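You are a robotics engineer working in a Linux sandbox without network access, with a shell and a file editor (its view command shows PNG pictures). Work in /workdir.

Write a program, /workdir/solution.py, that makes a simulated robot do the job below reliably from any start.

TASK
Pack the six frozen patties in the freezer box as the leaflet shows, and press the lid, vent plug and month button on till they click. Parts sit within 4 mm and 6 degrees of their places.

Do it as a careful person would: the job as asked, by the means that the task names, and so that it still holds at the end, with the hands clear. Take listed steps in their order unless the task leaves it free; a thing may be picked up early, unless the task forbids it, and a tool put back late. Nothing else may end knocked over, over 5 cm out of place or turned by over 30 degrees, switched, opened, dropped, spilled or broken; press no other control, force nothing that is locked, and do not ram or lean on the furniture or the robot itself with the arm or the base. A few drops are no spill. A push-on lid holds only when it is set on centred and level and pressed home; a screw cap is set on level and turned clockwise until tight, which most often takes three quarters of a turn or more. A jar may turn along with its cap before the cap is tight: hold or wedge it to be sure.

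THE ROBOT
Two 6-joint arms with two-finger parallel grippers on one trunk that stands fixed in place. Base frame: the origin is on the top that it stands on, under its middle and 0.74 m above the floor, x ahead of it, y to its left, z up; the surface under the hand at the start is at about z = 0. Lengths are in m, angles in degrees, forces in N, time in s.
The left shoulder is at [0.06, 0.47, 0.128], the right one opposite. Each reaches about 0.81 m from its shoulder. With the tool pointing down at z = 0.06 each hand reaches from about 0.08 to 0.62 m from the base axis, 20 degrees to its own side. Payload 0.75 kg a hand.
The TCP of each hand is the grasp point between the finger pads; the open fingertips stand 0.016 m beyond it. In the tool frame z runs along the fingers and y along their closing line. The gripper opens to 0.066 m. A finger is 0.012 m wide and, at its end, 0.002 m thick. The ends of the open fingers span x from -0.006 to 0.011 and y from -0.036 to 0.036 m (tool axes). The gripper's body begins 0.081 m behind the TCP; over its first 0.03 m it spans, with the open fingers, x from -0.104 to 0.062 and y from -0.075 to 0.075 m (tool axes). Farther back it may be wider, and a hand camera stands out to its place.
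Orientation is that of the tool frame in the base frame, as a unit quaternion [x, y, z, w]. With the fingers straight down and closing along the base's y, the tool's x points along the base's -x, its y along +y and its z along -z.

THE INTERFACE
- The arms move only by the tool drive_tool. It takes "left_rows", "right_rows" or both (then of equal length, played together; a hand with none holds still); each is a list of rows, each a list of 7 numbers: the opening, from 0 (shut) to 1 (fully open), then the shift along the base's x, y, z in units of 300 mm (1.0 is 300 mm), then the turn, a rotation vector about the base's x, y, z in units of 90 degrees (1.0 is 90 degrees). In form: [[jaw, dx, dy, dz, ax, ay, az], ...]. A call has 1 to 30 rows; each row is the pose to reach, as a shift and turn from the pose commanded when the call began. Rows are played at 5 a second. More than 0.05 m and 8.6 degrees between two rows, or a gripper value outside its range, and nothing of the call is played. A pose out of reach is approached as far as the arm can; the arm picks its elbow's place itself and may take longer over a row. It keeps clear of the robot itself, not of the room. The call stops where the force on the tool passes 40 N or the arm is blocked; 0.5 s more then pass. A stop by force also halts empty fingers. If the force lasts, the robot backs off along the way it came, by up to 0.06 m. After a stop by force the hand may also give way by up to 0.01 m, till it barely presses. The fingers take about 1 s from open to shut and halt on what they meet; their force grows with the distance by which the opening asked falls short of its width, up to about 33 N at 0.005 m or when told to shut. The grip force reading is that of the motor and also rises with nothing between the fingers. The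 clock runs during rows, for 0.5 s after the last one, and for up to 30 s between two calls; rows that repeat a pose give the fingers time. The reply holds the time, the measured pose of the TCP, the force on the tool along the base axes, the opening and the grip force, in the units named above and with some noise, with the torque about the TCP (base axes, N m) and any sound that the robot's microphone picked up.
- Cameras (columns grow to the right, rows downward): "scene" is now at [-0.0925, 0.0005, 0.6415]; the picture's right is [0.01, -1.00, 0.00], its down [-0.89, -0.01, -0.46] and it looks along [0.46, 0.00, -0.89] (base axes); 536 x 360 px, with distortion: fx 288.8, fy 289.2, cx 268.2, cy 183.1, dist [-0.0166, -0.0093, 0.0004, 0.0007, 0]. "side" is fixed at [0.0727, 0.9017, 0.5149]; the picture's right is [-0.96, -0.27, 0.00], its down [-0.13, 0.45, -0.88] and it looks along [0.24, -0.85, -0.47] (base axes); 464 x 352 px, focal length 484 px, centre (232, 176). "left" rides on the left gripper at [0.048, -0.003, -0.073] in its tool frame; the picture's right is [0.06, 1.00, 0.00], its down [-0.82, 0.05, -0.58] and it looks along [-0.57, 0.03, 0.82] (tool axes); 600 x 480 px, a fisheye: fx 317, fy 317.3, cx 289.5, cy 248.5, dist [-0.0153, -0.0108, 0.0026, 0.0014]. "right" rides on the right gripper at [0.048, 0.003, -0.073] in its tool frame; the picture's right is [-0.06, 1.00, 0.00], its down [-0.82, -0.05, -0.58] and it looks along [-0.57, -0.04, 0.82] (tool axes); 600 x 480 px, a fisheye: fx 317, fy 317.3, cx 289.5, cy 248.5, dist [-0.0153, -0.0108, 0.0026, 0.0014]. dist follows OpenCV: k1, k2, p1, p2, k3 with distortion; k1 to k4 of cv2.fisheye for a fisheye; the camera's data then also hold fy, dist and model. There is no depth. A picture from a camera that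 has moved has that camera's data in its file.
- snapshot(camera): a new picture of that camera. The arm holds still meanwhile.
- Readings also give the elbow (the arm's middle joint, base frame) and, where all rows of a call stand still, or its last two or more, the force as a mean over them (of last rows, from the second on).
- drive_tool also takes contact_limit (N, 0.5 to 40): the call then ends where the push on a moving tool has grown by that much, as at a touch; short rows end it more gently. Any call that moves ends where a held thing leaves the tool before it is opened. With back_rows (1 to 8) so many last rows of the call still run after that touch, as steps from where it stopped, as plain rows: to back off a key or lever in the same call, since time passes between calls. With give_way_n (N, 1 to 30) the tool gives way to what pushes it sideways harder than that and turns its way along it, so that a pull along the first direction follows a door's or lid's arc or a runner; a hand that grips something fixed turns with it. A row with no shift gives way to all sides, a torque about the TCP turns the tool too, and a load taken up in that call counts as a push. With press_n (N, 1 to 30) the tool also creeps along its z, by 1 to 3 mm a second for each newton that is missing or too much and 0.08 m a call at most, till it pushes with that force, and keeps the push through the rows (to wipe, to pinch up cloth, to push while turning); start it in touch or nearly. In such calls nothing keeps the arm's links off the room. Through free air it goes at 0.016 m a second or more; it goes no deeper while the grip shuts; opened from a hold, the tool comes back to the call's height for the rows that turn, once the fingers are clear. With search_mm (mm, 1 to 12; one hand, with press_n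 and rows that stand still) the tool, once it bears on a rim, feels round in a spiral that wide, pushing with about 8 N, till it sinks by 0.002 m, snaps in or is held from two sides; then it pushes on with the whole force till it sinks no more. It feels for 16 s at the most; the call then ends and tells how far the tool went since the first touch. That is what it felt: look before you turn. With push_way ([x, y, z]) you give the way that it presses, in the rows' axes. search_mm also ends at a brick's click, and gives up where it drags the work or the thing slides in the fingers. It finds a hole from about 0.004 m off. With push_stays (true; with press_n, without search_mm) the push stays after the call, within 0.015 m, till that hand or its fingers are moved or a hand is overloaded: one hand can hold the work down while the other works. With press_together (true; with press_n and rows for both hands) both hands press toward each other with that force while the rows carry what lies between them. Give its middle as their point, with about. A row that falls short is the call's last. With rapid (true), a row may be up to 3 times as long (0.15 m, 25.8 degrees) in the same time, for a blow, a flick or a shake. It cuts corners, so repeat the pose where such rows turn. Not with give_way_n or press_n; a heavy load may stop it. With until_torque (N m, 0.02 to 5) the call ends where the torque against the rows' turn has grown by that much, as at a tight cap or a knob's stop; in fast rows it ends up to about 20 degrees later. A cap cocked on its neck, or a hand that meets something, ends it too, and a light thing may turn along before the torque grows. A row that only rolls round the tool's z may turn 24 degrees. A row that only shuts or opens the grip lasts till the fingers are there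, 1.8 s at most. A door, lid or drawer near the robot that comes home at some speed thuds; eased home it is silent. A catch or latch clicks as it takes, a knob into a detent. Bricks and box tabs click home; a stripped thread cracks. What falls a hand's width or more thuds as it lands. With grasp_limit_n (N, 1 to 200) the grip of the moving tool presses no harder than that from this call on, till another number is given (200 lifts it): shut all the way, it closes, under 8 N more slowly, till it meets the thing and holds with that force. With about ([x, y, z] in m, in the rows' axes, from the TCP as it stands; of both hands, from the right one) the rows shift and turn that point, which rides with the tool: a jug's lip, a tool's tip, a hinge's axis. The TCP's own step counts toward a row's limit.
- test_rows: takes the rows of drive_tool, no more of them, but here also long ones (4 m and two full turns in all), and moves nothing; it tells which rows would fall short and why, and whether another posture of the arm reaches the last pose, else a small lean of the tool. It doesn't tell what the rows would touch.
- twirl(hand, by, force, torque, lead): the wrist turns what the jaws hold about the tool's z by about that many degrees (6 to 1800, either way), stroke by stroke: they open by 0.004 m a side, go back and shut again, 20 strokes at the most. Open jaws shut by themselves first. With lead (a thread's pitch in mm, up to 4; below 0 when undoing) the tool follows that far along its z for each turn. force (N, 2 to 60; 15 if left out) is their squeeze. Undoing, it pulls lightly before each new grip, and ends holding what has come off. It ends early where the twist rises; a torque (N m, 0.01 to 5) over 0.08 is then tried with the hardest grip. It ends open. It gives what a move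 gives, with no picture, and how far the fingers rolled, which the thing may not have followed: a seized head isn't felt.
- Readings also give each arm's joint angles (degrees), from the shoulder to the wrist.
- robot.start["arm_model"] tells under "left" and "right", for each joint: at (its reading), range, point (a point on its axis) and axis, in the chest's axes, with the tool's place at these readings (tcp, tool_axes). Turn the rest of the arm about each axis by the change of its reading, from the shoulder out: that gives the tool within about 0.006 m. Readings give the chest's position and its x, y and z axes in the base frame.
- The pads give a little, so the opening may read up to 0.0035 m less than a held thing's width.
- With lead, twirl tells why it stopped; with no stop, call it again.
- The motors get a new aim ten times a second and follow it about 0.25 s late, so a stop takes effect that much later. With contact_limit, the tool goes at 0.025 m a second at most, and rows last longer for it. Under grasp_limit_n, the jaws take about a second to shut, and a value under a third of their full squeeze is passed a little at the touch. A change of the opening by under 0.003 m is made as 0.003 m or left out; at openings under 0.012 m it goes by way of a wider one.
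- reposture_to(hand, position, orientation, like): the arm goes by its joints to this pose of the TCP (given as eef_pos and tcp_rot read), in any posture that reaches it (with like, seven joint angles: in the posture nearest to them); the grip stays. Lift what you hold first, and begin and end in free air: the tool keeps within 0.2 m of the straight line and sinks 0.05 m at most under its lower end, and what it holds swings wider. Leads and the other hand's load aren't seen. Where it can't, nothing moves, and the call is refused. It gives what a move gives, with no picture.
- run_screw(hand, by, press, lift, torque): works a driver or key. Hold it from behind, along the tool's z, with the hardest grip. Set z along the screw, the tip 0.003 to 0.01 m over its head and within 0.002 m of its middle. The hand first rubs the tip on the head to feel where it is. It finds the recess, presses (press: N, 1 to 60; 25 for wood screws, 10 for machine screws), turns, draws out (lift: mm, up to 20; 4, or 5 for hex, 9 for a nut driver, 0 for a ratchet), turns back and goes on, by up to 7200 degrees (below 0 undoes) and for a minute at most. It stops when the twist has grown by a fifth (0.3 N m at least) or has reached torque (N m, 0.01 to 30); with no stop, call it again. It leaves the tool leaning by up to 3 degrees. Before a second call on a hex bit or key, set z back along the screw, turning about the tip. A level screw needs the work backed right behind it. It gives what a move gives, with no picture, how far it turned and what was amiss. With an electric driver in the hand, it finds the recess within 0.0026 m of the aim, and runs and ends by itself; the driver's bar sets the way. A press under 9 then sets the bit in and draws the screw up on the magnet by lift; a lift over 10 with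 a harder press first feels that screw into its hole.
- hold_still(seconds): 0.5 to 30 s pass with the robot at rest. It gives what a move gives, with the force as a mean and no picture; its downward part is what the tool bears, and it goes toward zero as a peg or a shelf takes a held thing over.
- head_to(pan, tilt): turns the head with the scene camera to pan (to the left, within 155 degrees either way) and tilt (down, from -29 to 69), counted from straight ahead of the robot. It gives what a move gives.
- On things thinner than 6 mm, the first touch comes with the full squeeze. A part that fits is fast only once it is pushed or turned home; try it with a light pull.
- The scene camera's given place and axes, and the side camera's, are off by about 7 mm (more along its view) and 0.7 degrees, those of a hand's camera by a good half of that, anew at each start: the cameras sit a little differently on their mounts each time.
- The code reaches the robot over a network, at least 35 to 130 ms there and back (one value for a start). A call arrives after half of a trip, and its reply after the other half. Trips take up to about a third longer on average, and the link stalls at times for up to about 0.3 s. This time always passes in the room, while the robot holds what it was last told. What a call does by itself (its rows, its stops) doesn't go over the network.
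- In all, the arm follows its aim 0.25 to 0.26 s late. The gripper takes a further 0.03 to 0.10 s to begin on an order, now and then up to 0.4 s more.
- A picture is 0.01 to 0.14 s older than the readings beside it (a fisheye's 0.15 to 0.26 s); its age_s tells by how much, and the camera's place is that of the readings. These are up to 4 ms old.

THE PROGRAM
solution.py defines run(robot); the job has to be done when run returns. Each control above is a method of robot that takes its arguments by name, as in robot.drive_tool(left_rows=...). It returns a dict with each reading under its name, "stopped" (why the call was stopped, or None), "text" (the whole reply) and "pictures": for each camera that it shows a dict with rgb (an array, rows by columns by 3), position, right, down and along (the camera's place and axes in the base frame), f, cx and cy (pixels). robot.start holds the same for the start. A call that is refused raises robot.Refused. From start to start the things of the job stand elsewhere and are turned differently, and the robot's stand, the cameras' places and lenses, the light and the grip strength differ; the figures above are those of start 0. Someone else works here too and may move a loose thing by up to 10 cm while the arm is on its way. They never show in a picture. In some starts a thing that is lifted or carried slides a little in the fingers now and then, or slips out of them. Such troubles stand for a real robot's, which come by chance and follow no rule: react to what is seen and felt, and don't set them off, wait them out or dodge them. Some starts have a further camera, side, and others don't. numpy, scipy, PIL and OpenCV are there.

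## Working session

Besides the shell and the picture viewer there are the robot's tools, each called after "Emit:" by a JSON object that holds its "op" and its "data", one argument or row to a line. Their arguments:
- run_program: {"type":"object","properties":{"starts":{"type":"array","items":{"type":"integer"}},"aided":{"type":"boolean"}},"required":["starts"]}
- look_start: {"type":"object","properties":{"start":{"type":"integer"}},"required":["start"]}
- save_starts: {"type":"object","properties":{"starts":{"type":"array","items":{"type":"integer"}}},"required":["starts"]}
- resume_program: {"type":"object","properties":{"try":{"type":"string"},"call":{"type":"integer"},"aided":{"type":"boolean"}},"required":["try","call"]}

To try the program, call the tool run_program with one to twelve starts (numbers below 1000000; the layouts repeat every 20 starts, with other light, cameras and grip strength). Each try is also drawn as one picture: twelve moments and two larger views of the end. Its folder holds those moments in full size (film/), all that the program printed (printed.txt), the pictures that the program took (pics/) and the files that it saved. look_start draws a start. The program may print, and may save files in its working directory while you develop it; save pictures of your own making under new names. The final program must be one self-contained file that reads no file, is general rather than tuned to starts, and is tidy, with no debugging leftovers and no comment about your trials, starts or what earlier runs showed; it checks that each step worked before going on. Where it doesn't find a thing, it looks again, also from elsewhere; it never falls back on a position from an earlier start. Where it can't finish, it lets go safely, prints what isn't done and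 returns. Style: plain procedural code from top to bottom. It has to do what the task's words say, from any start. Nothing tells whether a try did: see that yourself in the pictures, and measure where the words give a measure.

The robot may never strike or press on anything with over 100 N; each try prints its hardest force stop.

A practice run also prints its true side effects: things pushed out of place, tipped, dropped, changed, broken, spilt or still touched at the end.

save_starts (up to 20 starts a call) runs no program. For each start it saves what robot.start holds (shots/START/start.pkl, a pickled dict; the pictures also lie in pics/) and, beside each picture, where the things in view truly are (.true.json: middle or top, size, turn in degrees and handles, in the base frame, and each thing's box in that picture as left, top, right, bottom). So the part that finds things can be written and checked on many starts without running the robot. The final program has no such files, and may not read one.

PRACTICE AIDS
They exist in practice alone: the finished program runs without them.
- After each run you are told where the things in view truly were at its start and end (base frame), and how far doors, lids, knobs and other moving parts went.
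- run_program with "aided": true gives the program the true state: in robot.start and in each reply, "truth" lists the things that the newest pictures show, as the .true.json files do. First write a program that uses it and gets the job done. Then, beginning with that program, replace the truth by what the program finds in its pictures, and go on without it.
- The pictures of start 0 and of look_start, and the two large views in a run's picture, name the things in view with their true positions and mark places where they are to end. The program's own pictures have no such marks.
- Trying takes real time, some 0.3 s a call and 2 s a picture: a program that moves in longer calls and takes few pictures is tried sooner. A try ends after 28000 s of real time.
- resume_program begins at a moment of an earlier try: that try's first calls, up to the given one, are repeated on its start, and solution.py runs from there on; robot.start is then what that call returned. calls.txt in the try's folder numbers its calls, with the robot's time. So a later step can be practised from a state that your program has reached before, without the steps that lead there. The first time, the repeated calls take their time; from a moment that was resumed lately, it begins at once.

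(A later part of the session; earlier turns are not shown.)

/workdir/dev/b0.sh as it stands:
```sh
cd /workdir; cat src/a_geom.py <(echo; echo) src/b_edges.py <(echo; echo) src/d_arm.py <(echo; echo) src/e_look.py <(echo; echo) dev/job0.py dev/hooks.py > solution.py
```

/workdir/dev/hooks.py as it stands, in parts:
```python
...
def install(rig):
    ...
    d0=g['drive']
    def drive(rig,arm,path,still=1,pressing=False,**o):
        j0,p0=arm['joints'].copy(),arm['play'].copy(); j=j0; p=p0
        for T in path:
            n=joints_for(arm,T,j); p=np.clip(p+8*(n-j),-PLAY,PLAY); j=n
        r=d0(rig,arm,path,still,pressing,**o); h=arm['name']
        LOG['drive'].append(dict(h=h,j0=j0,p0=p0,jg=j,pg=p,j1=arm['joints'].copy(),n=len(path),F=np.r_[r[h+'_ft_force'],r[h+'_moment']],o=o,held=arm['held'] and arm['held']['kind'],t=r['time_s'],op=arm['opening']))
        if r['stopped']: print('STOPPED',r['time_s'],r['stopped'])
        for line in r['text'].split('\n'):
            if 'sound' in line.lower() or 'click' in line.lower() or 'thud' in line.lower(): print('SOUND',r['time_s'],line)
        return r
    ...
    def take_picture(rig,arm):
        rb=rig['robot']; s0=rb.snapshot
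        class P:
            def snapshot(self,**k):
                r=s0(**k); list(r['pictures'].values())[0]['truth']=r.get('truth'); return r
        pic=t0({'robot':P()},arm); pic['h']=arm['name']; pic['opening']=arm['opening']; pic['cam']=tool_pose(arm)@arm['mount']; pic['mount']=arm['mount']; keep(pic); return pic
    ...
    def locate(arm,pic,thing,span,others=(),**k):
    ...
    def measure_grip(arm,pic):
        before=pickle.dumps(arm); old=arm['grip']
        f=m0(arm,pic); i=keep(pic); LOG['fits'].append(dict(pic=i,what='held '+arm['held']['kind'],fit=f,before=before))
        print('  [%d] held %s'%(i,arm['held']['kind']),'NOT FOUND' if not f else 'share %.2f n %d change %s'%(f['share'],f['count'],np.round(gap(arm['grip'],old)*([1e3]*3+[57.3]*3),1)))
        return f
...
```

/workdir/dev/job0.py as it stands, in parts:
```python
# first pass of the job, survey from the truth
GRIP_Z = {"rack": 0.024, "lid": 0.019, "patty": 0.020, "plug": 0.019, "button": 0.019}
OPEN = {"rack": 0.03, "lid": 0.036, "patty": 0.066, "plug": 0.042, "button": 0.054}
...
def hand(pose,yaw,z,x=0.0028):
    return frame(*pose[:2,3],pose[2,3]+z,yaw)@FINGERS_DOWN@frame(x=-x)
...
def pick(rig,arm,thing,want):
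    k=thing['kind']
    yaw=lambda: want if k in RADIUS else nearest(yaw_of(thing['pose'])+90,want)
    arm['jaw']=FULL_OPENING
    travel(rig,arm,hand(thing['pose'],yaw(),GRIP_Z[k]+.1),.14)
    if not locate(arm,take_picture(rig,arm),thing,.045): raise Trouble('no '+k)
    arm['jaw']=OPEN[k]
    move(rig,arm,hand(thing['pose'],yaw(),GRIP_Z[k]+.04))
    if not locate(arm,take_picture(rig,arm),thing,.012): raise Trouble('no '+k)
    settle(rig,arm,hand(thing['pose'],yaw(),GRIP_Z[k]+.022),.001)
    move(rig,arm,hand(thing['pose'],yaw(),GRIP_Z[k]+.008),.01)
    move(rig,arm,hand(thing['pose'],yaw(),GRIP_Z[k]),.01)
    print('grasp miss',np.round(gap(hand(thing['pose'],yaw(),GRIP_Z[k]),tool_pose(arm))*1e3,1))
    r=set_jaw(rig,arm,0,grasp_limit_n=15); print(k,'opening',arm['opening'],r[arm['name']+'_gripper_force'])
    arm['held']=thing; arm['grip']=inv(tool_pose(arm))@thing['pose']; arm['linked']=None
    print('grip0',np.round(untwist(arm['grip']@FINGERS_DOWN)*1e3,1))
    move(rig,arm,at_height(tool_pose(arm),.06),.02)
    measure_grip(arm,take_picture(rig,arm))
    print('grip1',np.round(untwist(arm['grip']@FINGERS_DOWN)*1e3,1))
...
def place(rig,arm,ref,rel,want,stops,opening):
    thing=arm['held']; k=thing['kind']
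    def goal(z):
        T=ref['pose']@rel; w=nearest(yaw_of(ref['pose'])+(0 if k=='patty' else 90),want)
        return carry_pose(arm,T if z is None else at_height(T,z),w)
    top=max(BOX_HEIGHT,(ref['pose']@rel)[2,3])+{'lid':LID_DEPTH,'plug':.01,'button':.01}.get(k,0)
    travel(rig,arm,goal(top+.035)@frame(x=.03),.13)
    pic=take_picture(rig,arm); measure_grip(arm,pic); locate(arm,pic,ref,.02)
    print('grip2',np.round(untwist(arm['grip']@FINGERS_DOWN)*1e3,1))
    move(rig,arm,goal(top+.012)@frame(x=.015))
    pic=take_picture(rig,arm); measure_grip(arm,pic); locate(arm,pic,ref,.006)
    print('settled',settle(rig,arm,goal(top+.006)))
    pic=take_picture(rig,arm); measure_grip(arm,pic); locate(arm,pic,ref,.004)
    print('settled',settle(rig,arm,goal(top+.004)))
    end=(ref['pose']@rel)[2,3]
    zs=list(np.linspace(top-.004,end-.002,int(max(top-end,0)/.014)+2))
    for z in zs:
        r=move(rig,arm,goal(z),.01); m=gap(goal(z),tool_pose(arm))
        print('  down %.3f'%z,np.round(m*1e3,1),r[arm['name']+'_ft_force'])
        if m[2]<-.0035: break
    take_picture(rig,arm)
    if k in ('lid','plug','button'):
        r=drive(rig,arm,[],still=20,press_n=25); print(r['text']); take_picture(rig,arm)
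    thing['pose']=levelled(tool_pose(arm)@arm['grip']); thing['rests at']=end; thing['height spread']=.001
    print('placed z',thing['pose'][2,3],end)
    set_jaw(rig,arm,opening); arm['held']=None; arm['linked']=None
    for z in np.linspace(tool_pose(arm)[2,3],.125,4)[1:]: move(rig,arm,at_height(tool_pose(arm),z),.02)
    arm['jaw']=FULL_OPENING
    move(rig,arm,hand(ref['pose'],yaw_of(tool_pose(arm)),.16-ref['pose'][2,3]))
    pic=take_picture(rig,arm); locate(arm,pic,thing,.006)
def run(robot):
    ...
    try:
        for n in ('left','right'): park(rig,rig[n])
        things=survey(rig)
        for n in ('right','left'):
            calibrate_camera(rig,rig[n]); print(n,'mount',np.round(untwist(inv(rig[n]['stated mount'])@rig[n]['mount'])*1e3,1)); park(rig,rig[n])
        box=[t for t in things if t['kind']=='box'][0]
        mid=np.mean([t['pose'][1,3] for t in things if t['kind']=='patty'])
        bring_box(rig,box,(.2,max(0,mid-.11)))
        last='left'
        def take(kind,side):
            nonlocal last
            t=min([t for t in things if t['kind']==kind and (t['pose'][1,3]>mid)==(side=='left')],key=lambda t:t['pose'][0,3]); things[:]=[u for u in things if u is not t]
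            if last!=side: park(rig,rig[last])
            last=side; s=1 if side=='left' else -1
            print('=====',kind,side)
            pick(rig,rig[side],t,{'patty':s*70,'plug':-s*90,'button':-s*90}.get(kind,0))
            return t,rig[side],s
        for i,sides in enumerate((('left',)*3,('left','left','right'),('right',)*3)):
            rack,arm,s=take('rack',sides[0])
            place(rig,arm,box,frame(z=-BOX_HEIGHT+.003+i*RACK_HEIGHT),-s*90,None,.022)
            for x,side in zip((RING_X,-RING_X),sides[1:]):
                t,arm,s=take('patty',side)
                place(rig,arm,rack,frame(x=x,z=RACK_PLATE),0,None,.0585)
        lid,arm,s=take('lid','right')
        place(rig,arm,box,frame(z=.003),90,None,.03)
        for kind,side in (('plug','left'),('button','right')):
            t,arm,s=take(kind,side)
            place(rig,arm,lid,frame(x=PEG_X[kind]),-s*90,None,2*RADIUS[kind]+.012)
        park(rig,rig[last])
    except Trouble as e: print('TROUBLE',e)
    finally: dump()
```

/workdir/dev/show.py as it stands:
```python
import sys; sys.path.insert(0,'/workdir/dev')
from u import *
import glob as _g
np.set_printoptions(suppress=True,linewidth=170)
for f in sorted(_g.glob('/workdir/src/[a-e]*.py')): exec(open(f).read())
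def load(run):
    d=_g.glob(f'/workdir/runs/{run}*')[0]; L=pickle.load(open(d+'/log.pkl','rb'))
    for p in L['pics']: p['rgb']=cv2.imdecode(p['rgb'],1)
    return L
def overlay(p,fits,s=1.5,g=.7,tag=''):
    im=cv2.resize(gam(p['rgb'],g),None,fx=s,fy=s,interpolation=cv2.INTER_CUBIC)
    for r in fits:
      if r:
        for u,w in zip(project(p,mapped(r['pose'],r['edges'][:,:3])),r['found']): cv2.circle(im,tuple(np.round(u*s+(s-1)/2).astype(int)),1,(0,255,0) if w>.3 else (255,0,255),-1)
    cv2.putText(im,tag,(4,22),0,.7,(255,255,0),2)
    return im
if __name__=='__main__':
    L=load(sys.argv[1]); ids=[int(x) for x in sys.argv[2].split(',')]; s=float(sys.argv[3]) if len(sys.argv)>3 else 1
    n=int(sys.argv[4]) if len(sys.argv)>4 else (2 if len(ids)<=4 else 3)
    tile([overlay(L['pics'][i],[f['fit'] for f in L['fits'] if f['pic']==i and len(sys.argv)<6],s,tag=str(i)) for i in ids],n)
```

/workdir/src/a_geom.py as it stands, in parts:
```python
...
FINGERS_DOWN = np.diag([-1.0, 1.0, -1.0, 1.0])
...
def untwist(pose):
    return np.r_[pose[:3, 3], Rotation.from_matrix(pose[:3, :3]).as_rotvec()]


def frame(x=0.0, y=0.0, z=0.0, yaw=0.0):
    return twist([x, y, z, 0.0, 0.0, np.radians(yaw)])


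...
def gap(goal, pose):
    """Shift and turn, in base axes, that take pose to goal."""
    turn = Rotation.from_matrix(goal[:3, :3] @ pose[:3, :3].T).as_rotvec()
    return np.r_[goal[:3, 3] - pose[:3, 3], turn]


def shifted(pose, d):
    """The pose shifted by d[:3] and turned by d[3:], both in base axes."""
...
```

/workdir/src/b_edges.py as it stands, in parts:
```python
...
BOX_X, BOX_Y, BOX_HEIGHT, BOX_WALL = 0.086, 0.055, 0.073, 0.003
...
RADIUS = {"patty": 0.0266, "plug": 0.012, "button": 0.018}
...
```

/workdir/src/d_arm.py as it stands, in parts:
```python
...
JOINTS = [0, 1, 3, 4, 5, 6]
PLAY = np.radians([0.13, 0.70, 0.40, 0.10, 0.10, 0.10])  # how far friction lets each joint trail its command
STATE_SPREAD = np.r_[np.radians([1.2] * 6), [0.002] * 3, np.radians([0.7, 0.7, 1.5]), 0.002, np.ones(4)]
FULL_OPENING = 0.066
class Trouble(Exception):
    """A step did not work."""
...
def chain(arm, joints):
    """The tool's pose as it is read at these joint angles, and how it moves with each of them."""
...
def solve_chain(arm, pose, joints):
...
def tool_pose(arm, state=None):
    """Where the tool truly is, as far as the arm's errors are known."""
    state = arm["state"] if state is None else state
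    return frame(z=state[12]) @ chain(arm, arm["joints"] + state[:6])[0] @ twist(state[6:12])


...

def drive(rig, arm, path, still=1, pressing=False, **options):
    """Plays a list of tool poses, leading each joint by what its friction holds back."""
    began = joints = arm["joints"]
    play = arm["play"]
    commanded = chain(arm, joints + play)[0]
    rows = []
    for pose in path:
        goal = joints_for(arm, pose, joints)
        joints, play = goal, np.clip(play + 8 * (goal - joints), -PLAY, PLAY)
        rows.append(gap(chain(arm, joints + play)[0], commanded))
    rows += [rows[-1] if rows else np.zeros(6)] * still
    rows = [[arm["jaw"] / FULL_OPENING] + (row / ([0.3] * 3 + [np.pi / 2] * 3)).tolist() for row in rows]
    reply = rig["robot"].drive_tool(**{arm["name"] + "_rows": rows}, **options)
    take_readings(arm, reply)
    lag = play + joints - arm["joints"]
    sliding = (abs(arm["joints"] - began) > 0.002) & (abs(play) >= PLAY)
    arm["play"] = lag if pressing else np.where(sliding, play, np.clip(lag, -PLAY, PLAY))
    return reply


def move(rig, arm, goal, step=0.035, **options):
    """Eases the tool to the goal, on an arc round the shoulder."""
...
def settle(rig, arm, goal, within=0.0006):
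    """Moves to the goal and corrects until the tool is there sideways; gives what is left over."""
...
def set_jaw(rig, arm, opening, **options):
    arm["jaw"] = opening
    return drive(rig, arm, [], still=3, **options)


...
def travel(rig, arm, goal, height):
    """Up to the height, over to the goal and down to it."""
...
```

```bash
cd /workdir && cat > dev/an3.py <<'E'
import sys; sys.path.insert(0,'/workdir/dev')
from show import *
L=load('007'); h='left'; arm=L['arms'][h]; C=None; D=np.degrees
for i,e in enumerate(L['drive']):
    if e['h']!=h: continue
    if C is None: C=chain(arm,e['j0'])[0]; C=frame(*C[:3,3],0)@FINGERS_DOWN; C[2,3]+=.002
    C=shifted(C,gap(chain(arm,e['jg']+e['pg'])[0],chain(arm,e['j0']+e['p0'])[0]))
    qc=solve_chain(arm,C,e['j1']); J=chain(arm,e['j1'])[1]
    print('%2d'%i,(e['held'] or '---')[:3],'q',np.round(D(e['j1'][[1,2]])).astype(int),'moved',np.round(D(e['j1']-e['j0']),1),'lag',np.round(D(qc-e['j1']),2),'tau',np.round(-J.T@e['F'],2)[:5])
E
python3 dev/an3.py | sed -n '8,62p'
```

```text
10 --- q [29 74] moved [ 0.5  0.8 -0.9 -0.4  0.4  0.3] lag [ 0.11  0.19 -0.53 -0.03 -0.57  0.37] tau [-0.04 -0.44 -1.68 -0.04 -1.28]
11 --- q [29 74] moved [-0.2  0.   0.5  0.2 -0.2  0. ] lag [-0.14 -1.01 -0.09  0.15 -0.49  0.32] tau [-0.29  0.48  3.31 -0.01  2.32]
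12 --- q [30 77] moved [ 0.1  0.9  2.5 -0.1 -4.   0.1] lag [-0.15  0.44 -0.01  0.11 -0.75 -0.  ] tau [ 0.5   1.26  0.81  0.25 -0.07]
13 --- q [30 77] moved [-0.   0.1  0.2 -0.  -0.1 -0.2] lag [-0.14  0.37 -0.18  0.16 -0.61  0.22] tau [-0.3   2.02  1.74 -0.29  0.31]
14 --- q [30 75] moved [-0.   0.  -1.4  0.   1.9 -0.1] lag [-0.11 -1.58 -0.85  0.14 -0.43  0.27] tau [-0.28 -3.49 -1.18 -0.16  0.78]
15 --- q [20 91] moved [ 11.1 -10.6  15.7  -0.1  -5.8  -0.4] lag [-0.01 -1.25 -0.14  0.09 -0.71 -0.19] tau [-0.17 -0.85  2.78  0.04  2.16]
16 --- q [20 93] moved [ 0.   0.7  1.4  0.2 -2.4 -0.6] lag [-0.01  0.76 -0.32  0.01 -0.7   0.2 ] tau [-0.4   0.97  0.61 -0.03 -0.2 ]
17 --- q [21 92] moved [-0.   0.1 -0.   0.1  0.1 -0.1] lag [ 0.03  0.66 -0.29 -0.06 -0.77  0.27] tau [-0.18  0.55 -0.4   0.01 -0.43]
18 --- q [17 82] moved [ -0.   -3.3 -10.3  -0.1  13.3   0.1] lag [ 0.05 -1.38  0.02 -0.01 -0.63  0.34] tau [-0.27 -1.96 -0.62 -0.17  0.65]
19 --- q [ -7 115] moved [-50.8 -24.7  32.5   1.3  -7.1 -50.7] lag [ 0.18 -0.4   0.57 -0.28 -1.13  0.51] tau [-0.38 -0.02  2.75 -0.2   1.68]
20 --- q [ -5 117] moved [ 0.8  2.   2.1 -0.9 -3.3  1.1] lag [ 0.45  0.7   0.58 -0.38 -1.48  0.67] tau [ 0.21  0.98  1.02  0.06 -0.07]
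21 --- q [ -1 124] moved [  0.7   4.3   7.1  -0.5 -11.8  -0.2] lag [ 0.17  1.03  0.3  -0.17 -1.35  0.31] tau [-0.19  0.46  0.15 -0.21 -0.14]
22 --- q [  1 125] moved [ 0.   2.4  1.4  0.2 -3.7 -0.2] lag [-0.28  1.01  0.15 -0.   -1.18  0.35] tau [-0.16  1.09  1.05 -0.04 -0.02]
23 --- q [  1 125] moved [-0.6 -0.  -0.   0.1 -0.  -0.2] lag [ 0.11  0.87 -0.77 -0.38 -0.82  0.79] tau [-0.22 -0.48 -1.94 -0.12 -1.07]
24 --- q [  1 125] moved [ 0.6 -0.  -0.3 -0.5  0.2  0.6] lag [ 0.17  0.94 -0.61 -0.05 -0.84  0.38] tau [ 0.03 -0.23 -1.45 -0.11 -0.67]
25 --- q [  3 126] moved [-0.2  1.6  1.5  0.6 -2.9 -0.6] lag [-0.08  1.21 -0.05 -0.03 -1.04  0.36] tau [ 0.01  1.33  1.06  0.08 -0.11]
26 --- q [  4 127] moved [-0.   1.2  0.5 -0.1 -1.7  0. ] lag [ 0.01  1.29 -0.16 -0.38 -0.95  0.73] tau [-0.06  1.16  1.03  0.03 -0.06]
27 --- q [  4 127] moved [-0.1  0.5 -0.  -0.   0.2 -0.1] lag [ 0.14  0.81 -0.15 -0.35 -1.11  0.85] tau [0.08 0.54 0.69 0.2  0.16]
28 rac q [  0 123] moved [ 0.  -4.2 -3.4 -0.1  6.9  0.1] lag [ 0.14 -0.6  -0.31 -0.27 -0.85  0.84] tau [-0.25 -1.69 -1.01 -0.02  0.37]
29 rac q [ -6 116] moved [ 0.1 -6.2 -7.5 -0.2 13.5  0.7] lag [-0.01 -0.47 -0.3  -0.14 -0.82  0.21] tau [-0.06 -1.91 -1.41 -0.09  0.38]
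30 rac q [24 77] moved [ 50.4  29.7 -39.    0.6  11.2 -39.8] lag [ 0.19  0.07 -0.18 -0.35 -0.88  0.11] tau [ 0.36 -0.32 -2.28  0.13 -1.68]
31 rac q [23 77] moved [ 0.5 -0.5  0.1 -0.7 -0.2  0.4] lag [ 0.15 -1.56  0.41 -0.32 -1.15  0.48] tau [-0.47 -0.57  2.82 -0.24  2.4 ]
32 rac q [26 76] moved [ 0.6  3.1 -1.4 -0.  -2.3  0.7] lag [ 0.14  0.22 -0.41 -0.49 -1.08  0.55] tau [-0.05 -0.88 -3.49 -0.09 -2.5 ]
33 rac q [30 71] moved [ 0.5  3.8 -4.6 -0.4  1.1  0.7] lag [ 0.21  0.21 -0.46 -0.42 -0.77  0.46] tau [ 0.55 -1.38 -3.58  0.1  -2.15]
34 rac q [30 71] moved [-0.   0.1 -0.2  0.2  0.3 -0.4] lag [ 0.3   0.14 -0.36 -0.33 -0.89  0.56] tau [ 0.15 -1.44 -3.6   0.12 -2.12]
35 rac q [30 72] moved [ 0.1  0.   0.9 -0.3 -0.8  0.7] lag [ 0.07 -1.62  0.52 -0.34 -1.26  0.64] tau [ 0.31 -0.2   3.43  0.07  2.81]
36 rac q [30 72] moved [-0.  -0.6  0.5  0.2 -0.6 -0.1] lag [-0.06 -1.44  0.14 -0.16 -0.81  0.35] tau [-0.08 -0.23  3.55  0.06  2.91]
37 rac q [30 72] moved [-0.2 -0.  -0.  -0.1 -0.  -0.1] lag [-0.03  0.06 -0.98 -0.33 -0.12  0.4 ] tau [ 0.26 -1.28 -2.64 -0.03 -1.37]
38 rac q [30 72] moved [ 0.2  0.4 -0.  -0.1 -0.1  0.2] lag [ 0.12  0.14  0.5  -0.04 -1.04  0.48] tau [ 0.06  1.68  0.94  0.09 -0.19]
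39 rac q [30 72] moved [-0.   0.   0.1  0.1  0.1 -0. ] lag [ 0.14  0.1   0.4  -0.15 -1.1   0.52] tau [ 0.17  1.03 -0.13  0.15 -0.61]
40 --- q [30 71] moved [ 0.  -0.1 -1.4  0.1  1.7 -0. ] lag [ 0.12 -1.52 -0.24 -0.26 -0.9   0.55] tau [ 0.27 -1.91 -0.45  0.16  0.7 ]
41 --- q [30 69] moved [ 0.  -0.3 -2.  -0.   2.3  0. ] lag [ 0.09 -1.63  0.13 -0.21 -1.06  0.54] tau [ 0.01 -2.18 -0.55  0.04  0.77]
42 --- q [29 68] moved [ 0.  -0.4 -1.3 -0.1  1.6  0.2] lag [ 0.08 -1.52  0.09 -0.16 -1.03  0.38] tau [ 0.31 -2.18 -0.66  0.14  0.72]
43 --- q [29 62] moved [-0.1 -0.4 -5.6  0.2  5.6 -0.4] lag [-0.15 -2.18  0.89 -0.09 -1.52  0.38] tau [-0.34 -2.18 -0.69 -0.04  0.71]
44 --- q [12 89] moved [-12.1 -16.8  26.7  -1.2  -9.8  68.4] lag [-0.17 -1.14  0.64 -0.09 -1.19  0.39] tau [-0.28 -0.4   2.37 -0.14  1.88]
45 --- q [ -2 109] moved [-12.2 -14.   19.8  -0.5  -6.4  67.8] lag [-0.55 -0.76  0.87  0.3  -1.49  0.06] tau [-0.12  0.04  3.03 -0.06  1.91]
46 --- q [ -1 112] moved [-1.1  1.2  3.3  1.7 -4.8 -1.1] lag [-0.54  0.44  0.84  0.58 -1.62 -0.59] tau [ 0.06  1.15  1.17  0.11 -0.01]
47 --- q [  3 119] moved [  0.4   4.1   7.6   0.3 -12.4  -0.2] lag [-0.05  0.93  0.29  0.33 -1.15 -0.16] tau [-0.03  1.04  1.1   0.1   0.04]
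48 --- q [  6 121] moved [ 0.3  2.4  1.1 -0.4 -3.   0.4] lag [-0.05  0.87  0.2   0.13 -1.12 -0.14] tau [ 0.13  1.26  1.04  0.01 -0.1 ]
49 --- q [  7 121] moved [ 0.1  1.7  0.9 -0.2 -2.6  0.2] lag [-0.14  0.85  0.21  0.4  -1.21 -0.37] tau [ 0.14  1.04  0.98 -0.02 -0.02]
50 --- q [  8 122] moved [ 0.   1.   0.6 -0.  -1.5  0. ] lag [-0.41  0.87  0.18  0.63 -1.3  -0.86] tau [-0.05  1.21  1.31 -0.13  0.14]
51 --- q [  8 122] moved [-0.   0.   0.3  0.3 -0.3 -0.5] lag [-0.37  0.83 -0.11  0.32 -1.   -0.37] tau [-0.24  2.34  2.13 -0.1   0.07]
52 pat q [  4 119] moved [-0.  -4.5 -3.7 -0.2  7.9 -0.1] lag [-0.36 -0.65 -0.16  0.25 -1.16 -0.02] tau [ 0.14 -2.1  -1.16 -0.07  0.43]
53 pat q [ -2 111] moved [-0.1 -5.6 -7.5 -0.  13.   0. ] lag [-0.28 -0.88  0.07  0.23 -1.04  0.06] tau [ 0.04 -1.51 -0.48 -0.05  0.61]
54 pat q [24 76] moved [ 31.9  26.  -35.2   2.8  10.  -37.7] lag [-0.03  0.21 -0.35  0.29 -0.6  -0.07] tau [-0.23 -0.7  -3.09  0.01 -1.98]
55 pat q [24 76] moved [ 0.1 -0.  -0.3 -0.4 -0.1  0.2] lag [ 0.14 -1.41 -0.03 -0.09 -1.13  0.19] tau [ 0.01 -2.29 -0.84 -0.06  0.42]
56 pat q [25 79] moved [-1.1  0.4  3.9 -1.5 -5.  -1. ] lag [-0.22  0.42  0.02  0.05 -0.52 -0.11] tau [-0.46  1.73  1.29 -0.29  0.05]
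57 pat q [26 78] moved [-1.6  1.4 -1.2 -0.2  0.2 -1.6] lag [-0.31  0.42 -0.8   0.15 -0.26 -0.17] tau [-0.01 -0.87 -3.24 -0.03 -2.03]
58 pat q [27 78] moved [-0.2  0.3 -0.1  0.3  0.1 -0.3] lag [-0.29  0.31 -0.67  0.29 -0.29  0.02] tau [-0.12 -0.91 -3.25  0.06 -2.07]
59 pat q [27 79] moved [ 0.   0.2  1.  -0.  -1.1  0. ] lag [-0.21  0.34  0.16  0.06 -0.68  0.34] tau [ 0.19  1.07  0.63  0.15 -0.17]
60 pat q [27 80] moved [-0.2  0.7  1.3  0.1 -2.   0. ] lag [-0.16  0.42  0.23 -0.08 -0.98  0.38] tau [-0.25  1.19  0.92 -0.    0.02]
61 pat q [28 82] moved [ 0.2  1.   1.3 -0.4 -2.2  0.4] lag [ 0.04  0.32  0.21  0.18 -1.07 -0.03] tau [ 0.16  0.95  0.21  0.01 -0.39]
62 pat q [29 83] moved [ 0.   0.7  1.1  0.2 -2.1 -0.4] lag [-0.29  0.44  0.17  0.47 -1.04 -0.29] tau [-0.02  1.21  0.89  0.07 -0.  ]
63 pat q [30 84] moved [ 0.   0.9  1.3 -0.1 -2.2 -0.2] lag [-0.39  0.59 -0.17  0.68 -0.72 -0.23] tau [-0.02  1.53  1.08  0.02  0.02]
64 pat q [31 84] moved [-0.3  1.   0.3  0.7 -1.4 -0.4] lag [-0.23  0.77  0.02  0.21 -0.86  0.42] tau [0.04 3.43 2.15 0.07 0.08]
```

```bash
cd /workdir && python3 - <<'E'
s=open('src/d_arm.py').read()
s=s.replace("PLAY = np.radians([0.13, 0.70, 0.40, 0.10, 0.10, 0.10])","PLAY = np.radians([0.16, 0.82, 0.42, 0.17, 0.22, 0.17])")
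s=s.replace('''        joints, play = goal, np.clip(play + 8 * (goal - joints), -PLAY, PLAY)
''','''        joints, play = goal, led(play, goal - joints)
''')
s=s.replace('''def drive(rig, arm, path, still=1, pressing=False, **options):''','''def led(play, step):
    """How far the command must lead each joint after this step of the joints."""
    bound = np.maximum(PLAY, np.minimum(abs(play), PLAY + STICKING) - abs(step))
    return np.clip(play + 8 * step, -bound, bound)


def drive(rig, arm, path, still=1, **options):''')
s=s.replace('''    arm["play"] = lag if pressing else np.where(sliding, play, np.clip(lag, -PLAY, PLAY))
''','''    arm["play"] = np.where(sliding, play, np.clip(lag, -PLAY - STICKING, PLAY + STICKING))
''')
s=s.replace("STATE_SPREAD =","STICKING = np.radians(0.3)  # and how much farther before a joint at rest breaks loose\nSTATE_SPREAD =")
open('src/d_arm.py','w').write(s)
s=open('dev/hooks.py').read()
s=s.replace("def drive(rig,arm,path,still=1,pressing=False,**o):","def drive(rig,arm,path,still=1,**o):").replace("p=np.clip(p+8*(n-j),-PLAY,PLAY)","p=led(p,n-j)").replace("still,pressing,**o","still,**o").replace("op=arm['opening']))","op=arm['opening'],text=r['text']))")
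open('dev/hooks.py','w').write(s)
s=open('dev/job0.py').read()
s=s.replace('"patty": 0.020','"patty": 0.0245')
s=s.replace('''    travel(rig,arm,goal(top+.035)@frame(x=.03),.13)
    pic=take_picture(rig,arm); measure_grip(arm,pic); locate(arm,pic,ref,.02)
    print('grip2',np.round(untwist(arm['grip']@FINGERS_DOWN)*1e3,1))
    move(rig,arm,goal(top+.012)@frame(x=.015))
    pic=take_picture(rig,arm); measure_grip(arm,pic); locate(arm,pic,ref,.006)
''','''    views=[(-.02,0,.05),(-.012,0,.025),(-.008,.045,.025),(-.008,-.045,.025),(-.015,0,.015)] if k in ('rack','lid') else [(0,0,.035),(0,0,.015)]
    for i,(x,y,z) in enumerate(views):
        if i: move(rig,arm,goal(top+z)@frame(x=x,y=y))
        else: travel(rig,arm,goal(top+z)@frame(x=x,y=y),.13)
        pic=take_picture(rig,arm); measure_grip(arm,pic); arm['linked']=None if k in ('rack','lid') else arm['linked']; locate(arm,pic,ref,.006 if i else .015)
''')
s=s.replace("    pic=take_picture(rig,arm); measure_grip(arm,pic); locate(arm,pic,ref,.004)\n","    pic=take_picture(rig,arm); measure_grip(arm,pic)\n    if k not in ('rack','lid'): locate(arm,pic,ref,.004)\n")
s=s.replace("    zs=list(np.linspace(top-.004,end-.002,int(max(top-end,0)/.014)+2))","    zs=list(np.linspace(top-.005,end-(.002 if k!='patty' else -.004 if end<.02 else 0),int(max(top-end,0)/.014)+2))")
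s=s.replace("        if m[2]<-.0035: break\n","""        if m[2]<-.003 and z>end+.001:
            r=move(rig,arm,goal(z),.01); m=gap(goal(z),tool_pose(arm)); print('  again',np.round(m*1e3,1),r[arm['name']+'_ft_force'])
            if m[2]<-.003: raise Trouble('blocked')
""")
s=s.replace("    set_jaw(rig,arm,opening); arm['held']","    set_jaw(rig,arm,opening); print('opened to',arm['opening']); arm['held']")
s=s.replace("None,.0585)","None,.0565)")
s=s.replace("        last='left'\n","""        last='left'
        arm=rig['left']
        for i in range(2):
            move(rig,arm,hand(box['pose'],0,.08-.03*i)); locate(arm,take_picture(rig,arm),box,.01)
        for d in (.04,.045,.05,.055,.06,.064):
            set_jaw(rig,arm,.04); settle(rig,arm,hand(box['pose'],0,.016-d),.001); z=tool_pose(arm)[2,3]; set_jaw(rig,arm,.066); print('depth %.4f opening'%(BOX_HEIGHT+.016-z),arm['opening'])
        set_jaw(rig,arm,.04); move(rig,arm,hand(box['pose'],0,.06)); arm['linked']=None; arm['jaw']=.066
        for i in range(2):
            move(rig,arm,hand(box['pose'],-90,.08-.03*i)); locate(arm,take_picture(rig,arm),box,.01)
""")
s=s.replace("    yaw=lambda: want if k in RADIUS","    X=-.008 if k in ('rack','lid') else .0028\n    yaw=lambda: want if k in RADIUS")
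import re
s=re.sub(r"(hand\(thing\['pose'\],yaw\(\),GRIP_Z\[k\][+.0-9]*)\)",r"\1,X)",s)
open('dev/job0.py','w').write(s)
E
bash dev/b0.sh
```

```text
(no output)
```

Emit:
{"op": "run_program", "data": {
  "starts": [0],
  "aided": true
}}

```text
start 0: the program ran to its end; ended at 743 s after 562 calls; force stops 0; side effects: none; picture: runs/008_start0/film.png
truly, at the start (base frame, m): freezer box middle [0.317, -0.007, 0.037], turned 12.0 degrees; patty rack middle [0.345, 0.358, 0.015], turned -90.0 degrees; frozen patty middle [0.282, 0.219, 0.012], turned -90.0 degrees; frozen patty middle [0.382, 0.219, 0.012], turned 40.0 degrees; patty rack middle [0.482, 0.358, 0.015], turned -90.0 degrees; frozen patty middle [0.482, 0.219, 0.012], turned -20.0 degrees; frozen patty middle [0.282, -0.219, 0.012], turned 110.0 degrees; patty rack middle [0.341, -0.358, 0.015], turned -90.0 degrees; frozen patty middle [0.382, -0.219, 0.012], turned 50.0 degrees; frozen patty middle [0.482, -0.219, 0.012], turned -180.0 degrees; freezer box lid middle [0.48, -0.351, 0.019], turned -90.0 degrees; vent plug middle [0.152, 0.235, 0.007], turned -84.0 degrees; month button middle [0.037, -0.278, 0.007], turned 132.0 degrees; red tray middle [0.382, -0.315, 0.006], turned -90.0 degrees; black tray middle [0.382, 0.315, 0.006], turned -90.0 degrees; freezer box leaflet middle [0.643, 0.0, 0.133], turned -90.0 degrees
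truly, at the end (base frame, m): freezer box middle [0.201, 0.012, 0.037], turned 4.0 degrees; patty rack middle [0.201, 0.013, 0.015], turned -176.0 degrees; frozen patty middle [0.16, 0.009, 0.016], turned -153.0 degrees; frozen patty middle [0.245, 0.016, 0.016], turned -27.0 degrees; patty rack middle [0.202, 0.013, 0.037], turned -176.0 degrees; frozen patty middle [0.157, 0.01, 0.038], turned -86.0 degrees; frozen patty middle [0.244, 0.016, 0.038], turned -177.0 degrees; patty rack middle [0.201, 0.012, 0.059], turned 4.0 degrees; frozen patty middle [0.245, 0.015, 0.06], turned 124.0 degrees; frozen patty middle [0.157, 0.009, 0.06], turned -106.0 degrees; freezer box lid middle [0.201, 0.012, 0.08], turned 4.0 degrees; vent plug middle [0.147, 0.007, 0.087], turned -83.0 degrees; month button middle [0.254, 0.016, 0.086], turned 130.0 degrees; napkin middle [0.374, 0.576, 0.025], its own corners [[0.411, 0.622, 0.001], [0.25, 0.593, 0.008], [0.405, 0.506, 0.036], [0.496, 0.531, 0.002]], 21% lying open; red tray middle [0.382, -0.315, 0.006], turned -90.0 degrees; black tray middle [0.382, 0.315, 0.006], turned -90.0 degrees
    -3.6] yaw 132.0 moved [-7.5  5.  -5.6 -0. ] true [0.037, -0.278] z [0.0, 0.015] yaw 132.0 tilt 0 0.0s
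  [111] locate button share 0.85 n 60 pose [  29.6 -273.5   -2.2] yaw 132.0 moved [ 0.2 -0.5  1.4 -0. ] true [0.037, -0.278] z [0.0, 0.015] yaw 132.0 tilt 0 0.0s
grasp miss [  0.3  -0.2  -1.7   5.3  -0.7 -24.8]
button opening 0.0347 16.0
grip0 [   2.8   -4.6   20.7    2.7    1.9 -711. ]
  [112] held button NOT FOUND
grip1 [   2.8   -4.6   20.7    2.7    1.9 -711. ]
  [113] held button NOT FOUND
  [113] locate lid share 0.94 n 133 pose [195.4  12.3  76.7] yaw 3.7 moved [ 0.7  2.7 -0.9  0.6] true [0.2, 0.011] z [0.065, 0.094] yaw 4.0 tilt 0 0.1s
  [114] held button NOT FOUND
  [114] locate lid share 0.92 n 132 pose [195.4  12.2  76.8] yaw 3.7 moved [-0.  -0.1  0.2 -0. ] true [0.2, 0.011] z [0.065, 0.094] yaw 4.0 tilt 0 0.1s
settled 0.00042083586927792773
  [115] held button NOT FOUND
  [115] locate lid share 0.92 n 124 pose [195.4  12.2  76.9] yaw 3.7 moved [-0.   0.   0.1  0. ] true [0.2, 0.011] z [0.065, 0.094] yaw 4.0 tilt 0 0.0s
settled 0.0005668995672649657
  down 0.083 [ 0.5  0.   1.6  1.3 -0.7 -1.4] [1.0, 1.8, 3.9]
  down 0.075 [ 0.3 -0.7 -5.  -3.   0.7  1.2] [0.6, 2.7, 12.9]
time_s: 729.2
left_eef_pos: [0.2908, 0.4743, 0.2144]
left_tcp_rot: [0.009, 1.0, 0.01, 0.005]
left_ft_force: [1.7, -0.5, 0.2]
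left_mean force: [1.48, -0.24, -0.1]
left_moment: [-0.01, -0.05, -0.02]
left_opening: 0.066
left_gripper_force: 0.2
left_joint angles: [0.0, -24.7, 0.0, 116.9, -1.2, 87.2, -1.1]
left_elbow: [-0.011, 0.4701, 0.4251]
right_eef_pos: [0.2429, 0.0273, 0.0932]
right_tcp_rot: [0.715, -0.698, -0.018, -0.016]
right_ft_force: [-1.1, -2.6, 29.3]
right_mean force: [-0.65, -0.98, 25.31]
right_moment: [-0.71, 0.54, 0.11]
right_opening: 0.035
right_gripper_force: 15.8
right_joint angles: [69.4, 35.9, 0.0, 62.4, 1.2, 79.1, -22.3]
right_elbow: [0.1391, -0.26, 0.3361]
right joints allow a turn about the tool's z of: [190.0, -150.0]
chest position: [0.0002, 0.0002, 0.1278]
chest axes: [[1.0, 0.0, 0.0002], [0.0, 1.0, 0.0], [-0.0002, 0.0, 1.0]]
head pan, tilt: [0.4, 62.5]
placed z 0.07328483722614598 0.07690057714675078
opened to 0.0479
  [118] locate button share 0.87 n 45 pose [250.4  17.8  76.8] yaw 134.6 moved [ 1.5 -2.3  3.5 -0. ] true [0.254, 0.016] z [0.079, 0.093] yaw 130.0 tilt 0 0.0s
left state [-0.15 -0.3   0.39  1.11  0.78  0.39 -0.44 -0.03 -0.09 -0.43 -0.33 -0.58  0.27]
right state [ 0.27  0.3  -0.16 -1.47  1.24 -0.78  0.86 -0.3  -1.59 -0.32 -0.91 -1.17  1.33]
```

```bash
cd /workdir && grep -vE "^(left_|right_|chest|head|time_s|right joints|left joints)" runs/008_start0/printed.txt | cut -c1-150 | sed -n '5,75p'
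```

```text
  [2] locate box share 0.93 n 177 pose [313.3  -8.7  73. ] yaw 10.2 moved [-3.7 -1.7 -0.  -1.8] true [0.317, -0.007] z [0.0, 0.073] yaw 12.0 tilt 0 0.
  [3] locate box share 0.95 n 111 pose [311.9  -8.7  73. ] yaw 10.9 moved [-1.4  0.  -0.   0.7] true [0.317, -0.007] z [0.0, 0.073] yaw 12.0 tilt 0 0.
box opening 0.0026
  [4] locate box share 0.95 n 105 pose [200.2   3.9  73. ] yaw 0.4 moved [0.9 2.9 0.  0.8] true [0.205, 0.005] z [0.0, 0.073] yaw 2.0 tilt 0 0.0s
  [5] locate box share 0.90 n 96 pose [200.1   4.   73.1] yaw 0.3 moved [-0.1  0.1  0.1 -0. ] true [0.205, 0.005] z [0.0, 0.073] yaw 2.0 tilt 0 0.1s
depth 0.0398 opening 0.0634
depth 0.0463 opening 0.0578
depth 0.0509 opening 0.0554
depth 0.0567 opening 0.0535
depth 0.0591 opening 0.0528
depth 0.0641 opening 0.0518
  [6] locate box share 0.97 n 220 pose [199.3   4.8  73. ] yaw 0.5 moved [-0.7  0.8 -0.   0.2] true [0.205, 0.006] z [0.0, 0.073] yaw 2.0 tilt 0 0.0s
  [7] locate box share 0.95 n 193 pose [198.7   4.4  73.1] yaw 0.5 moved [-0.6 -0.4  0.1 -0. ] true [0.205, 0.006] z [0.0, 0.073] yaw 2.0 tilt 0 0.1s
===== rack left
  [8] locate rack share 0.79 n 226 pose [340.7 356.5   3.6] yaw -91.0 moved [-4.3 -1.5  1.6 -1. ] true [0.345, 0.358] z [0.004, 0.026] yaw -90.0 tilt 
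  [9] locate rack share 0.73 n 183 pose [340.4 356.7   3.1] yaw -91.0 moved [-0.3  0.3 -0.5 -0.1] true [0.345, 0.358] z [0.004, 0.026] yaw -90.0 tilt 
grasp miss [ 0.6  2.2  0.2  3.  -1.1  4.8]
rack opening 0.0073 20.2
grip0 [  -9.6    1.6   22.7   -4.7    0.  1566.1]
  [10] held rack share 0.57 n 112 change [-0.1 -0.6 -0.1  0.8  1.  -0.2]
grip1 [  -9.6    1.    22.5   19.     2.6 1563.2]
  [11] held rack share 0.63 n 112 change [-0.1 -0.6 -0.5 -0.2 -0.8  0.1]
  [11] locate box share 1.00 n 97 pose [198.8   4.7  73. ] yaw 0.6 moved [ 0.1  0.2 -0.1  0.1] true [0.205, 0.006] z [0.0, 0.073] yaw 2.0 tilt 0 0.1s
  [12] held rack share 0.67 n 112 change [-0.  -0.2  0.  -0.1  0.   0. ]
  [12] locate box share 1.00 n 93 pose [198.7   4.6  73. ] yaw 0.6 moved [-0.1 -0.1  0.   0. ] true [0.205, 0.006] z [0.0, 0.073] yaw 2.0 tilt 0 0.0s
  [13] held rack share 0.64 n 112 change [-0. -0. -0. -0. -0.  0.]
  [13] locate box share 1.00 n 99 pose [198.3   5.1  73.1] yaw 0.6 moved [-0.4  0.5  0.1 -0. ] true [0.205, 0.006] z [0.0, 0.073] yaw 2.0 tilt 0 0.0s
  [14] held rack share 0.65 n 112 change [ 0. -0. -0.  0.  0.  0.]
  [14] locate box share 0.96 n 104 pose [198.7   4.1  73.2] yaw 0.6 moved [ 0.4 -1.   0.1 -0. ] true [0.205, 0.006] z [0.0, 0.073] yaw 2.0 tilt 0 0.0s
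  [15] held rack share 0.68 n 113 change [-0.  -0.  -0.  -0.  -0.1  0. ]
  [15] locate box share 1.00 n 85 pose [198.7   4.5  73.1] yaw 0.7 moved [-0.1  0.4 -0.1  0.1] true [0.205, 0.006] z [0.0, 0.073] yaw 2.0 tilt 0 0.0s
settled 0.0012955817756448596
  [16] held rack share 0.65 n 113 change [ 0.  -0.1  0.  -0.   0.   0.1]
settled 0.0011750563964053572
  down 0.068 [ 0.3  1.7 -2.   7.   2.7 -2.1] [-0.6, -0.6, 3.6]
  down 0.055 [ 1.  -0.6  0.  -0.  -1.4  2.9] [-0.5, 0.3, 2.5]
  down 0.041 [ 1.3 -0.4 -0.3 -0.1 -1.2  2.3] [-0.1, -1.3, 2.0]
  down 0.028 [ 0.9  0.7 -0.4 -0.2 -1.   1.7] [-0.3, -1.4, 3.1]
  down 0.015 [ 1.1  0.3 -0.3 -0.3 -0.7  1.1] [-0.1, -0.6, 2.5]
  down 0.001 [ 0.9 -0.1 -4.1  3.9  0.9  0.6] [0.1, -2.3, 11.8]
placed z 0.005316178710601187 0.003138088616885068
opened to 0.0208
  [18] locate rack share 0.78 n 250 pose [198.7   3.9   4.3] yaw -179.6 moved [ 0.9 -0.6 -1.1 -0.3] true [0.205, 0.006] z [0.004, 0.026] yaw -179.0 ti
===== patty left
  [19] locate patty share 0.98 n 60 pose [275.8 219.6   1.6] yaw -90.0 moved [-6.2  0.6 -0.4 -0. ] true [0.282, 0.219] z [0.004, 0.02] yaw -90.0 tilt 
  [20] locate patty share 0.97 n 60 pose [276.1 219.4   1.8] yaw -90.0 moved [ 0.3 -0.2  0.2  0. ] true [0.282, 0.219] z [0.004, 0.02] yaw -90.0 tilt 
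grasp miss [0.7 0.4 0.3 3.7 1.1 0.2]
patty opening 0.0525 12.7
grip0 [   2.4   -2.1   23.    -3.    -7.6 2786.7]
  [21] held patty share 0.84 n 49 change [-0.4  1.9 -0.4 -1.2 -2.2  0.3]
grip1 [   2.    -0.2   22.6  -61.1   11.1 2791.1]
  [22] held patty share 0.86 n 49 change [-0.4  0.2  0.6 -0.   0.8  0. ]
  [22] locate rack share 0.88 n 138 pose [200.    5.1   3.9] yaw -179.5 moved [ 1.3  1.1 -0.4  0.1] true [0.205, 0.006] z [0.004, 0.026] yaw -179.0 ti
  [23] held patty share 0.88 n 49 change [-0.   0.   0.   0.1  0.1  0. ]
  [23] locate rack share 0.85 n 151 pose [200.    5.2   3.9] yaw -179.5 moved [-0.   0.2  0.  -0. ] true [0.205, 0.006] z [0.004, 0.026] yaw -179.0 ti
settled 0.0005544629497617303
  [24] held patty share 0.92 n 49 change [ 0.1 -0.1 -0.1  0.2  0.3  0. ]
  [24] locate rack share 0.84 n 158 pose [200.    5.3   4. ] yaw -179.5 moved [-0.   0.1  0.1  0. ] true [0.205, 0.006] z [0.004, 0.026] yaw -179.0 ti
settled 0.0006544452615686008
  down 0.068 [ 0.8 -1.6  1.7  0.7 -0.1  3.9] [0.4, -0.5, 3.8]
  down 0.057 [ 0.2  0.5 -0.3 -1.5 -0.1 -2.5] [-0.4, -1.0, 3.4]
  down 0.046 [ 0.4 -0.5  0.1 -3.6  0.1 -5. ] [-0.8, -1.3, 3.1]
  down 0.034 [ 0.7 -0.   0.4  2.6 -1.7  4.3] [-0.4, -0.8, 3.5]
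  down 0.023 [-0.7  0.2 -0.2  2.4  4.5 -2.3] [-0.9, -0.7, 4.1]
  down 0.012 [-0.2 -0.8 -1.   4.3  4.7 -4.8] [1.2, -2.5, 3.1]
placed z 0.013026244113366628 0.008047636170481324
opened to 0.0541
  [26] locate patty share 0.98 n 52 pose [152.3   6.9   7.7] yaw -159.3 moved [-4.5  1.3 -5.4  0. ] true [0.158, 0.006] z [0.008, 0.024] yaw -154.0 ti
===== patty left
  [27] locate patty share 1.00 n 60 pose [376.  219.2   2. ] yaw 40.0 moved [-6.   0.2  0.   0. ] true [0.382, 0.219] z [0.004, 0.02] yaw 40.0 tilt 0 
  [28] locate patty share 0.93 n 60 pose [376.1 219.1   2.3] yaw 40.0 moved [ 0.1 -0.1  0.3 -0. ] true [0.382, 0.219] z [0.004, 0.02] yaw 40.0 tilt 0 
```

```bash
cd /workdir && grep -vE "^(left_|right_|chest|head|time_s|right joints|left joints)" runs/008_start0/printed.txt | cut -c1-150 | awk '/===== lid/{f=1} f' | head -62; grep -ciE "click|sound" runs/008_start0/printed.txt
```

```text
===== lid right
  [89] locate lid share 1.00 n 185 pose [ 476.  -352.9   16.4] yaw -90.5 moved [-4.  -1.9  3.4 -0.5] true [0.48, -0.351] z [0.004, 0.033] yaw -90.0 ti
  [90] locate lid share 1.00 n 128 pose [ 475.9 -352.8   16.4] yaw -90.5 moved [-0.1  0.1  0.  -0. ] true [0.48, -0.351] z [0.004, 0.033] yaw -90.0 ti
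grasp miss [ 0.9 -0.6  0.5  0.2  0.1  2.6]
lid opening 0.0155 12.7
grip0 [  -9.     0.1   17.4   -1.7   -1.6 1576.3]
  [91] held lid share 1.00 n 87 change [-0.   0.1  0.1 -0.1 -0.3 -0.2]
grip1 [  -9.1    0.1   17.5   -6.2   -4.  1572.4]
  [92] held lid share 1.00 n 86 change [-0.1 -0.1 -0.  -0.   0.   0.1]
  [92] locate box share 0.62 n 89 pose [194.9  10.4  72.9] yaw 3.2 moved [ 0.2 -0.3 -0.1  0.1] true [0.2, 0.01] z [0.0, 0.073] yaw 4.0 tilt 0 0.1s
  [93] held lid share 1.00 n 86 change [-0.  -0.   0.  -0.   0.1 -0. ]
  [93] locate box share 0.60 n 81 pose [197.9  10.7  73. ] yaw 3.3 moved [3.  0.3 0.2 0.2] true [0.2, 0.01] z [0.0, 0.073] yaw 4.0 tilt 0 0.0s
  [94] held lid share 1.00 n 86 change [-0.  -0.  -0.  -0.   0.1 -0. ]
  [94] locate box NOT FOUND 0.0s
  [95] held lid share 1.00 n 86 change [ 0.   0.   0.   0.  -0.1  0. ]
  [95] locate box share 0.96 n 45 pose [195.1  14.8  73. ] yaw 3.4 moved [-2.8  4.1 -0.   0. ] true [0.2, 0.01] z [0.0, 0.073] yaw 4.0 tilt 0 0.0s
  [96] held lid share 1.00 n 86 change [-0.   0.   0.   0.   0.1  0. ]
  [96] locate box share 0.71 n 90 pose [195.   10.3  72.9] yaw 3.2 moved [-0.  -4.5 -0.1 -0.2] true [0.2, 0.01] z [0.0, 0.073] yaw 4.0 tilt 0 0.0s
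settled 0.0005200695406976037
  [97] held lid share 1.00 n 86 change [ 0.  0. -0.  0. -0. -0.]
settled 0.0001345999809279668
  down 0.082 [ 0.9  0.9  1.5  1.2  1.4 -1.5] [0.5, 2.1, 3.4]
  down 0.074 [ 0.6 -0.3 -4.3 -3.  -0.2 -4.6] [-0.2, 0.7, 11.5]
heard: snap
placed z 0.07686556482747478 0.07587673702670371
opened to 0.0297
  [100] locate lid share 1.00 n 172 pose [195.1  12.6  76.8] yaw 3.6 moved [ 0.2 -0.3 -0.1 -0.2] true [0.201, 0.012] z [0.065, 0.094] yaw 4.0 tilt 0 0
===== plug left
  [101] locate plug share 1.00 n 60 pose [146.  233.2  -4. ] yaw -84.0 moved [-6.  -1.8 -6.  -0. ] true [0.152, 0.235] z [0.0, 0.015] yaw -84.0 tilt 0
  [102] locate plug share 1.00 n 60 pose [146.1 233.2  -3.8] yaw -84.0 moved [ 0.1 -0.1  0.2 -0. ] true [0.152, 0.235] z [0.0, 0.015] yaw -84.0 tilt 0
grasp miss [ 0.4 -0.5 -1.8  1.7  1.7 -6.6]
plug opening 0.0228 15.6
grip0 [   2.3    0.1   20.8    3.     0.5 -103.8]
  [103] held plug share 1.00 n 40 change [-0.5 -0.  -1.1  0.   0.5 -0. ]
grip1 [   1.8    0.1   19.8    2.9    8.8 -103.9]
  [104] held plug share 0.97 n 40 change [ 0.2 -0.  -0.3  0.   0.3 -0. ]
  [104] locate lid share 1.00 n 123 pose [194.7   9.4  77.3] yaw 3.1 moved [-0.4 -3.2  0.5 -0.5] true [0.201, 0.012] z [0.065, 0.094] yaw 4.0 tilt 0 0
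  [105] held plug share 0.97 n 40 change [ 0.   0.  -0.1 -0.1  0.1 -0. ]
  [105] locate lid share 1.00 n 106 pose [194.7   9.5  77.4] yaw 3.1 moved [-0.   0.1  0.2  0. ] true [0.201, 0.012] z [0.065, 0.094] yaw 4.0 tilt 0 0
settled 0.000517645053357916
  [106] held plug share 0.97 n 40 change [ 0.1  0.  -0.2 -0.1  0.1 -0. ]
  [106] locate lid share 1.00 n 88 pose [194.7   9.6  77.5] yaw 3.1 moved [-0.   0.1  0.1  0. ] true [0.201, 0.012] z [0.065, 0.094] yaw 4.0 tilt 0 0.
settled 0.0004991270160632701
  down 0.082 [-0.2 -0.  -0.8  6.4  2.4  0.7] [0.7, -1.2, 5.4]
  down 0.076 [-0.1  0.1 -4.9  7.7  3.9  0.6] [-1.5, 5.0, 9.3]
placed z 0.07576484463367514 0.07754558569697916
opened to 0.0353
  [109] locate plug share 0.93 n 55 pose [139.7   5.1  77.6] yaw -80.7 moved [-1.2  2.5  1.8  0. ] true [0.147, 0.006] z [0.078, 0.097] yaw -83.0 tilt
===== button right
  [110] locate button share 0.83 n 60 pose [  29.5 -273.    -3.6] yaw 132.0 moved [-7.5  5.  -5.6 -0. ] true [0.037, -0.278] z [0.0, 0.015] yaw 132.0 
  [111] locate button share 0.85 n 60 pose [  29.6 -273.5   -2.2] yaw 132.0 moved [ 0.2 -0.5  1.4 -0. ] true [0.037, -0.278] z [0.0, 0.015] yaw 132.0 
grasp miss [  0.3  -0.2  -1.7   5.3  -0.7 -24.8]
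button opening 0.0347 16.0
grip0 [   2.8   -4.6   20.7    2.7    1.9 -711. ]
  [112] held button NOT FOUND
grip1 [   2.8   -4.6   20.7    2.7    1.9 -711. ]
  [113] held button NOT FOUND
  [113] locate lid share 0.94 n 133 pose [195.4  12.3  76.7] yaw 3.7 moved [ 0.7  2.7 -0.9  0.6] true [0.2, 0.011] z [0.065, 0.094] yaw 4.0 tilt 0 0.1
  [114] held button NOT FOUND
  [114] locate lid share 0.92 n 132 pose [195.4  12.2  76.8] yaw 3.7 moved [-0.  -0.1  0.2 -0. ] true [0.2, 0.011] z [0.065, 0.094] yaw 4.0 tilt 0 0.1
settled 0.00042083586927792773
  [115] held button NOT FOUND
0
```

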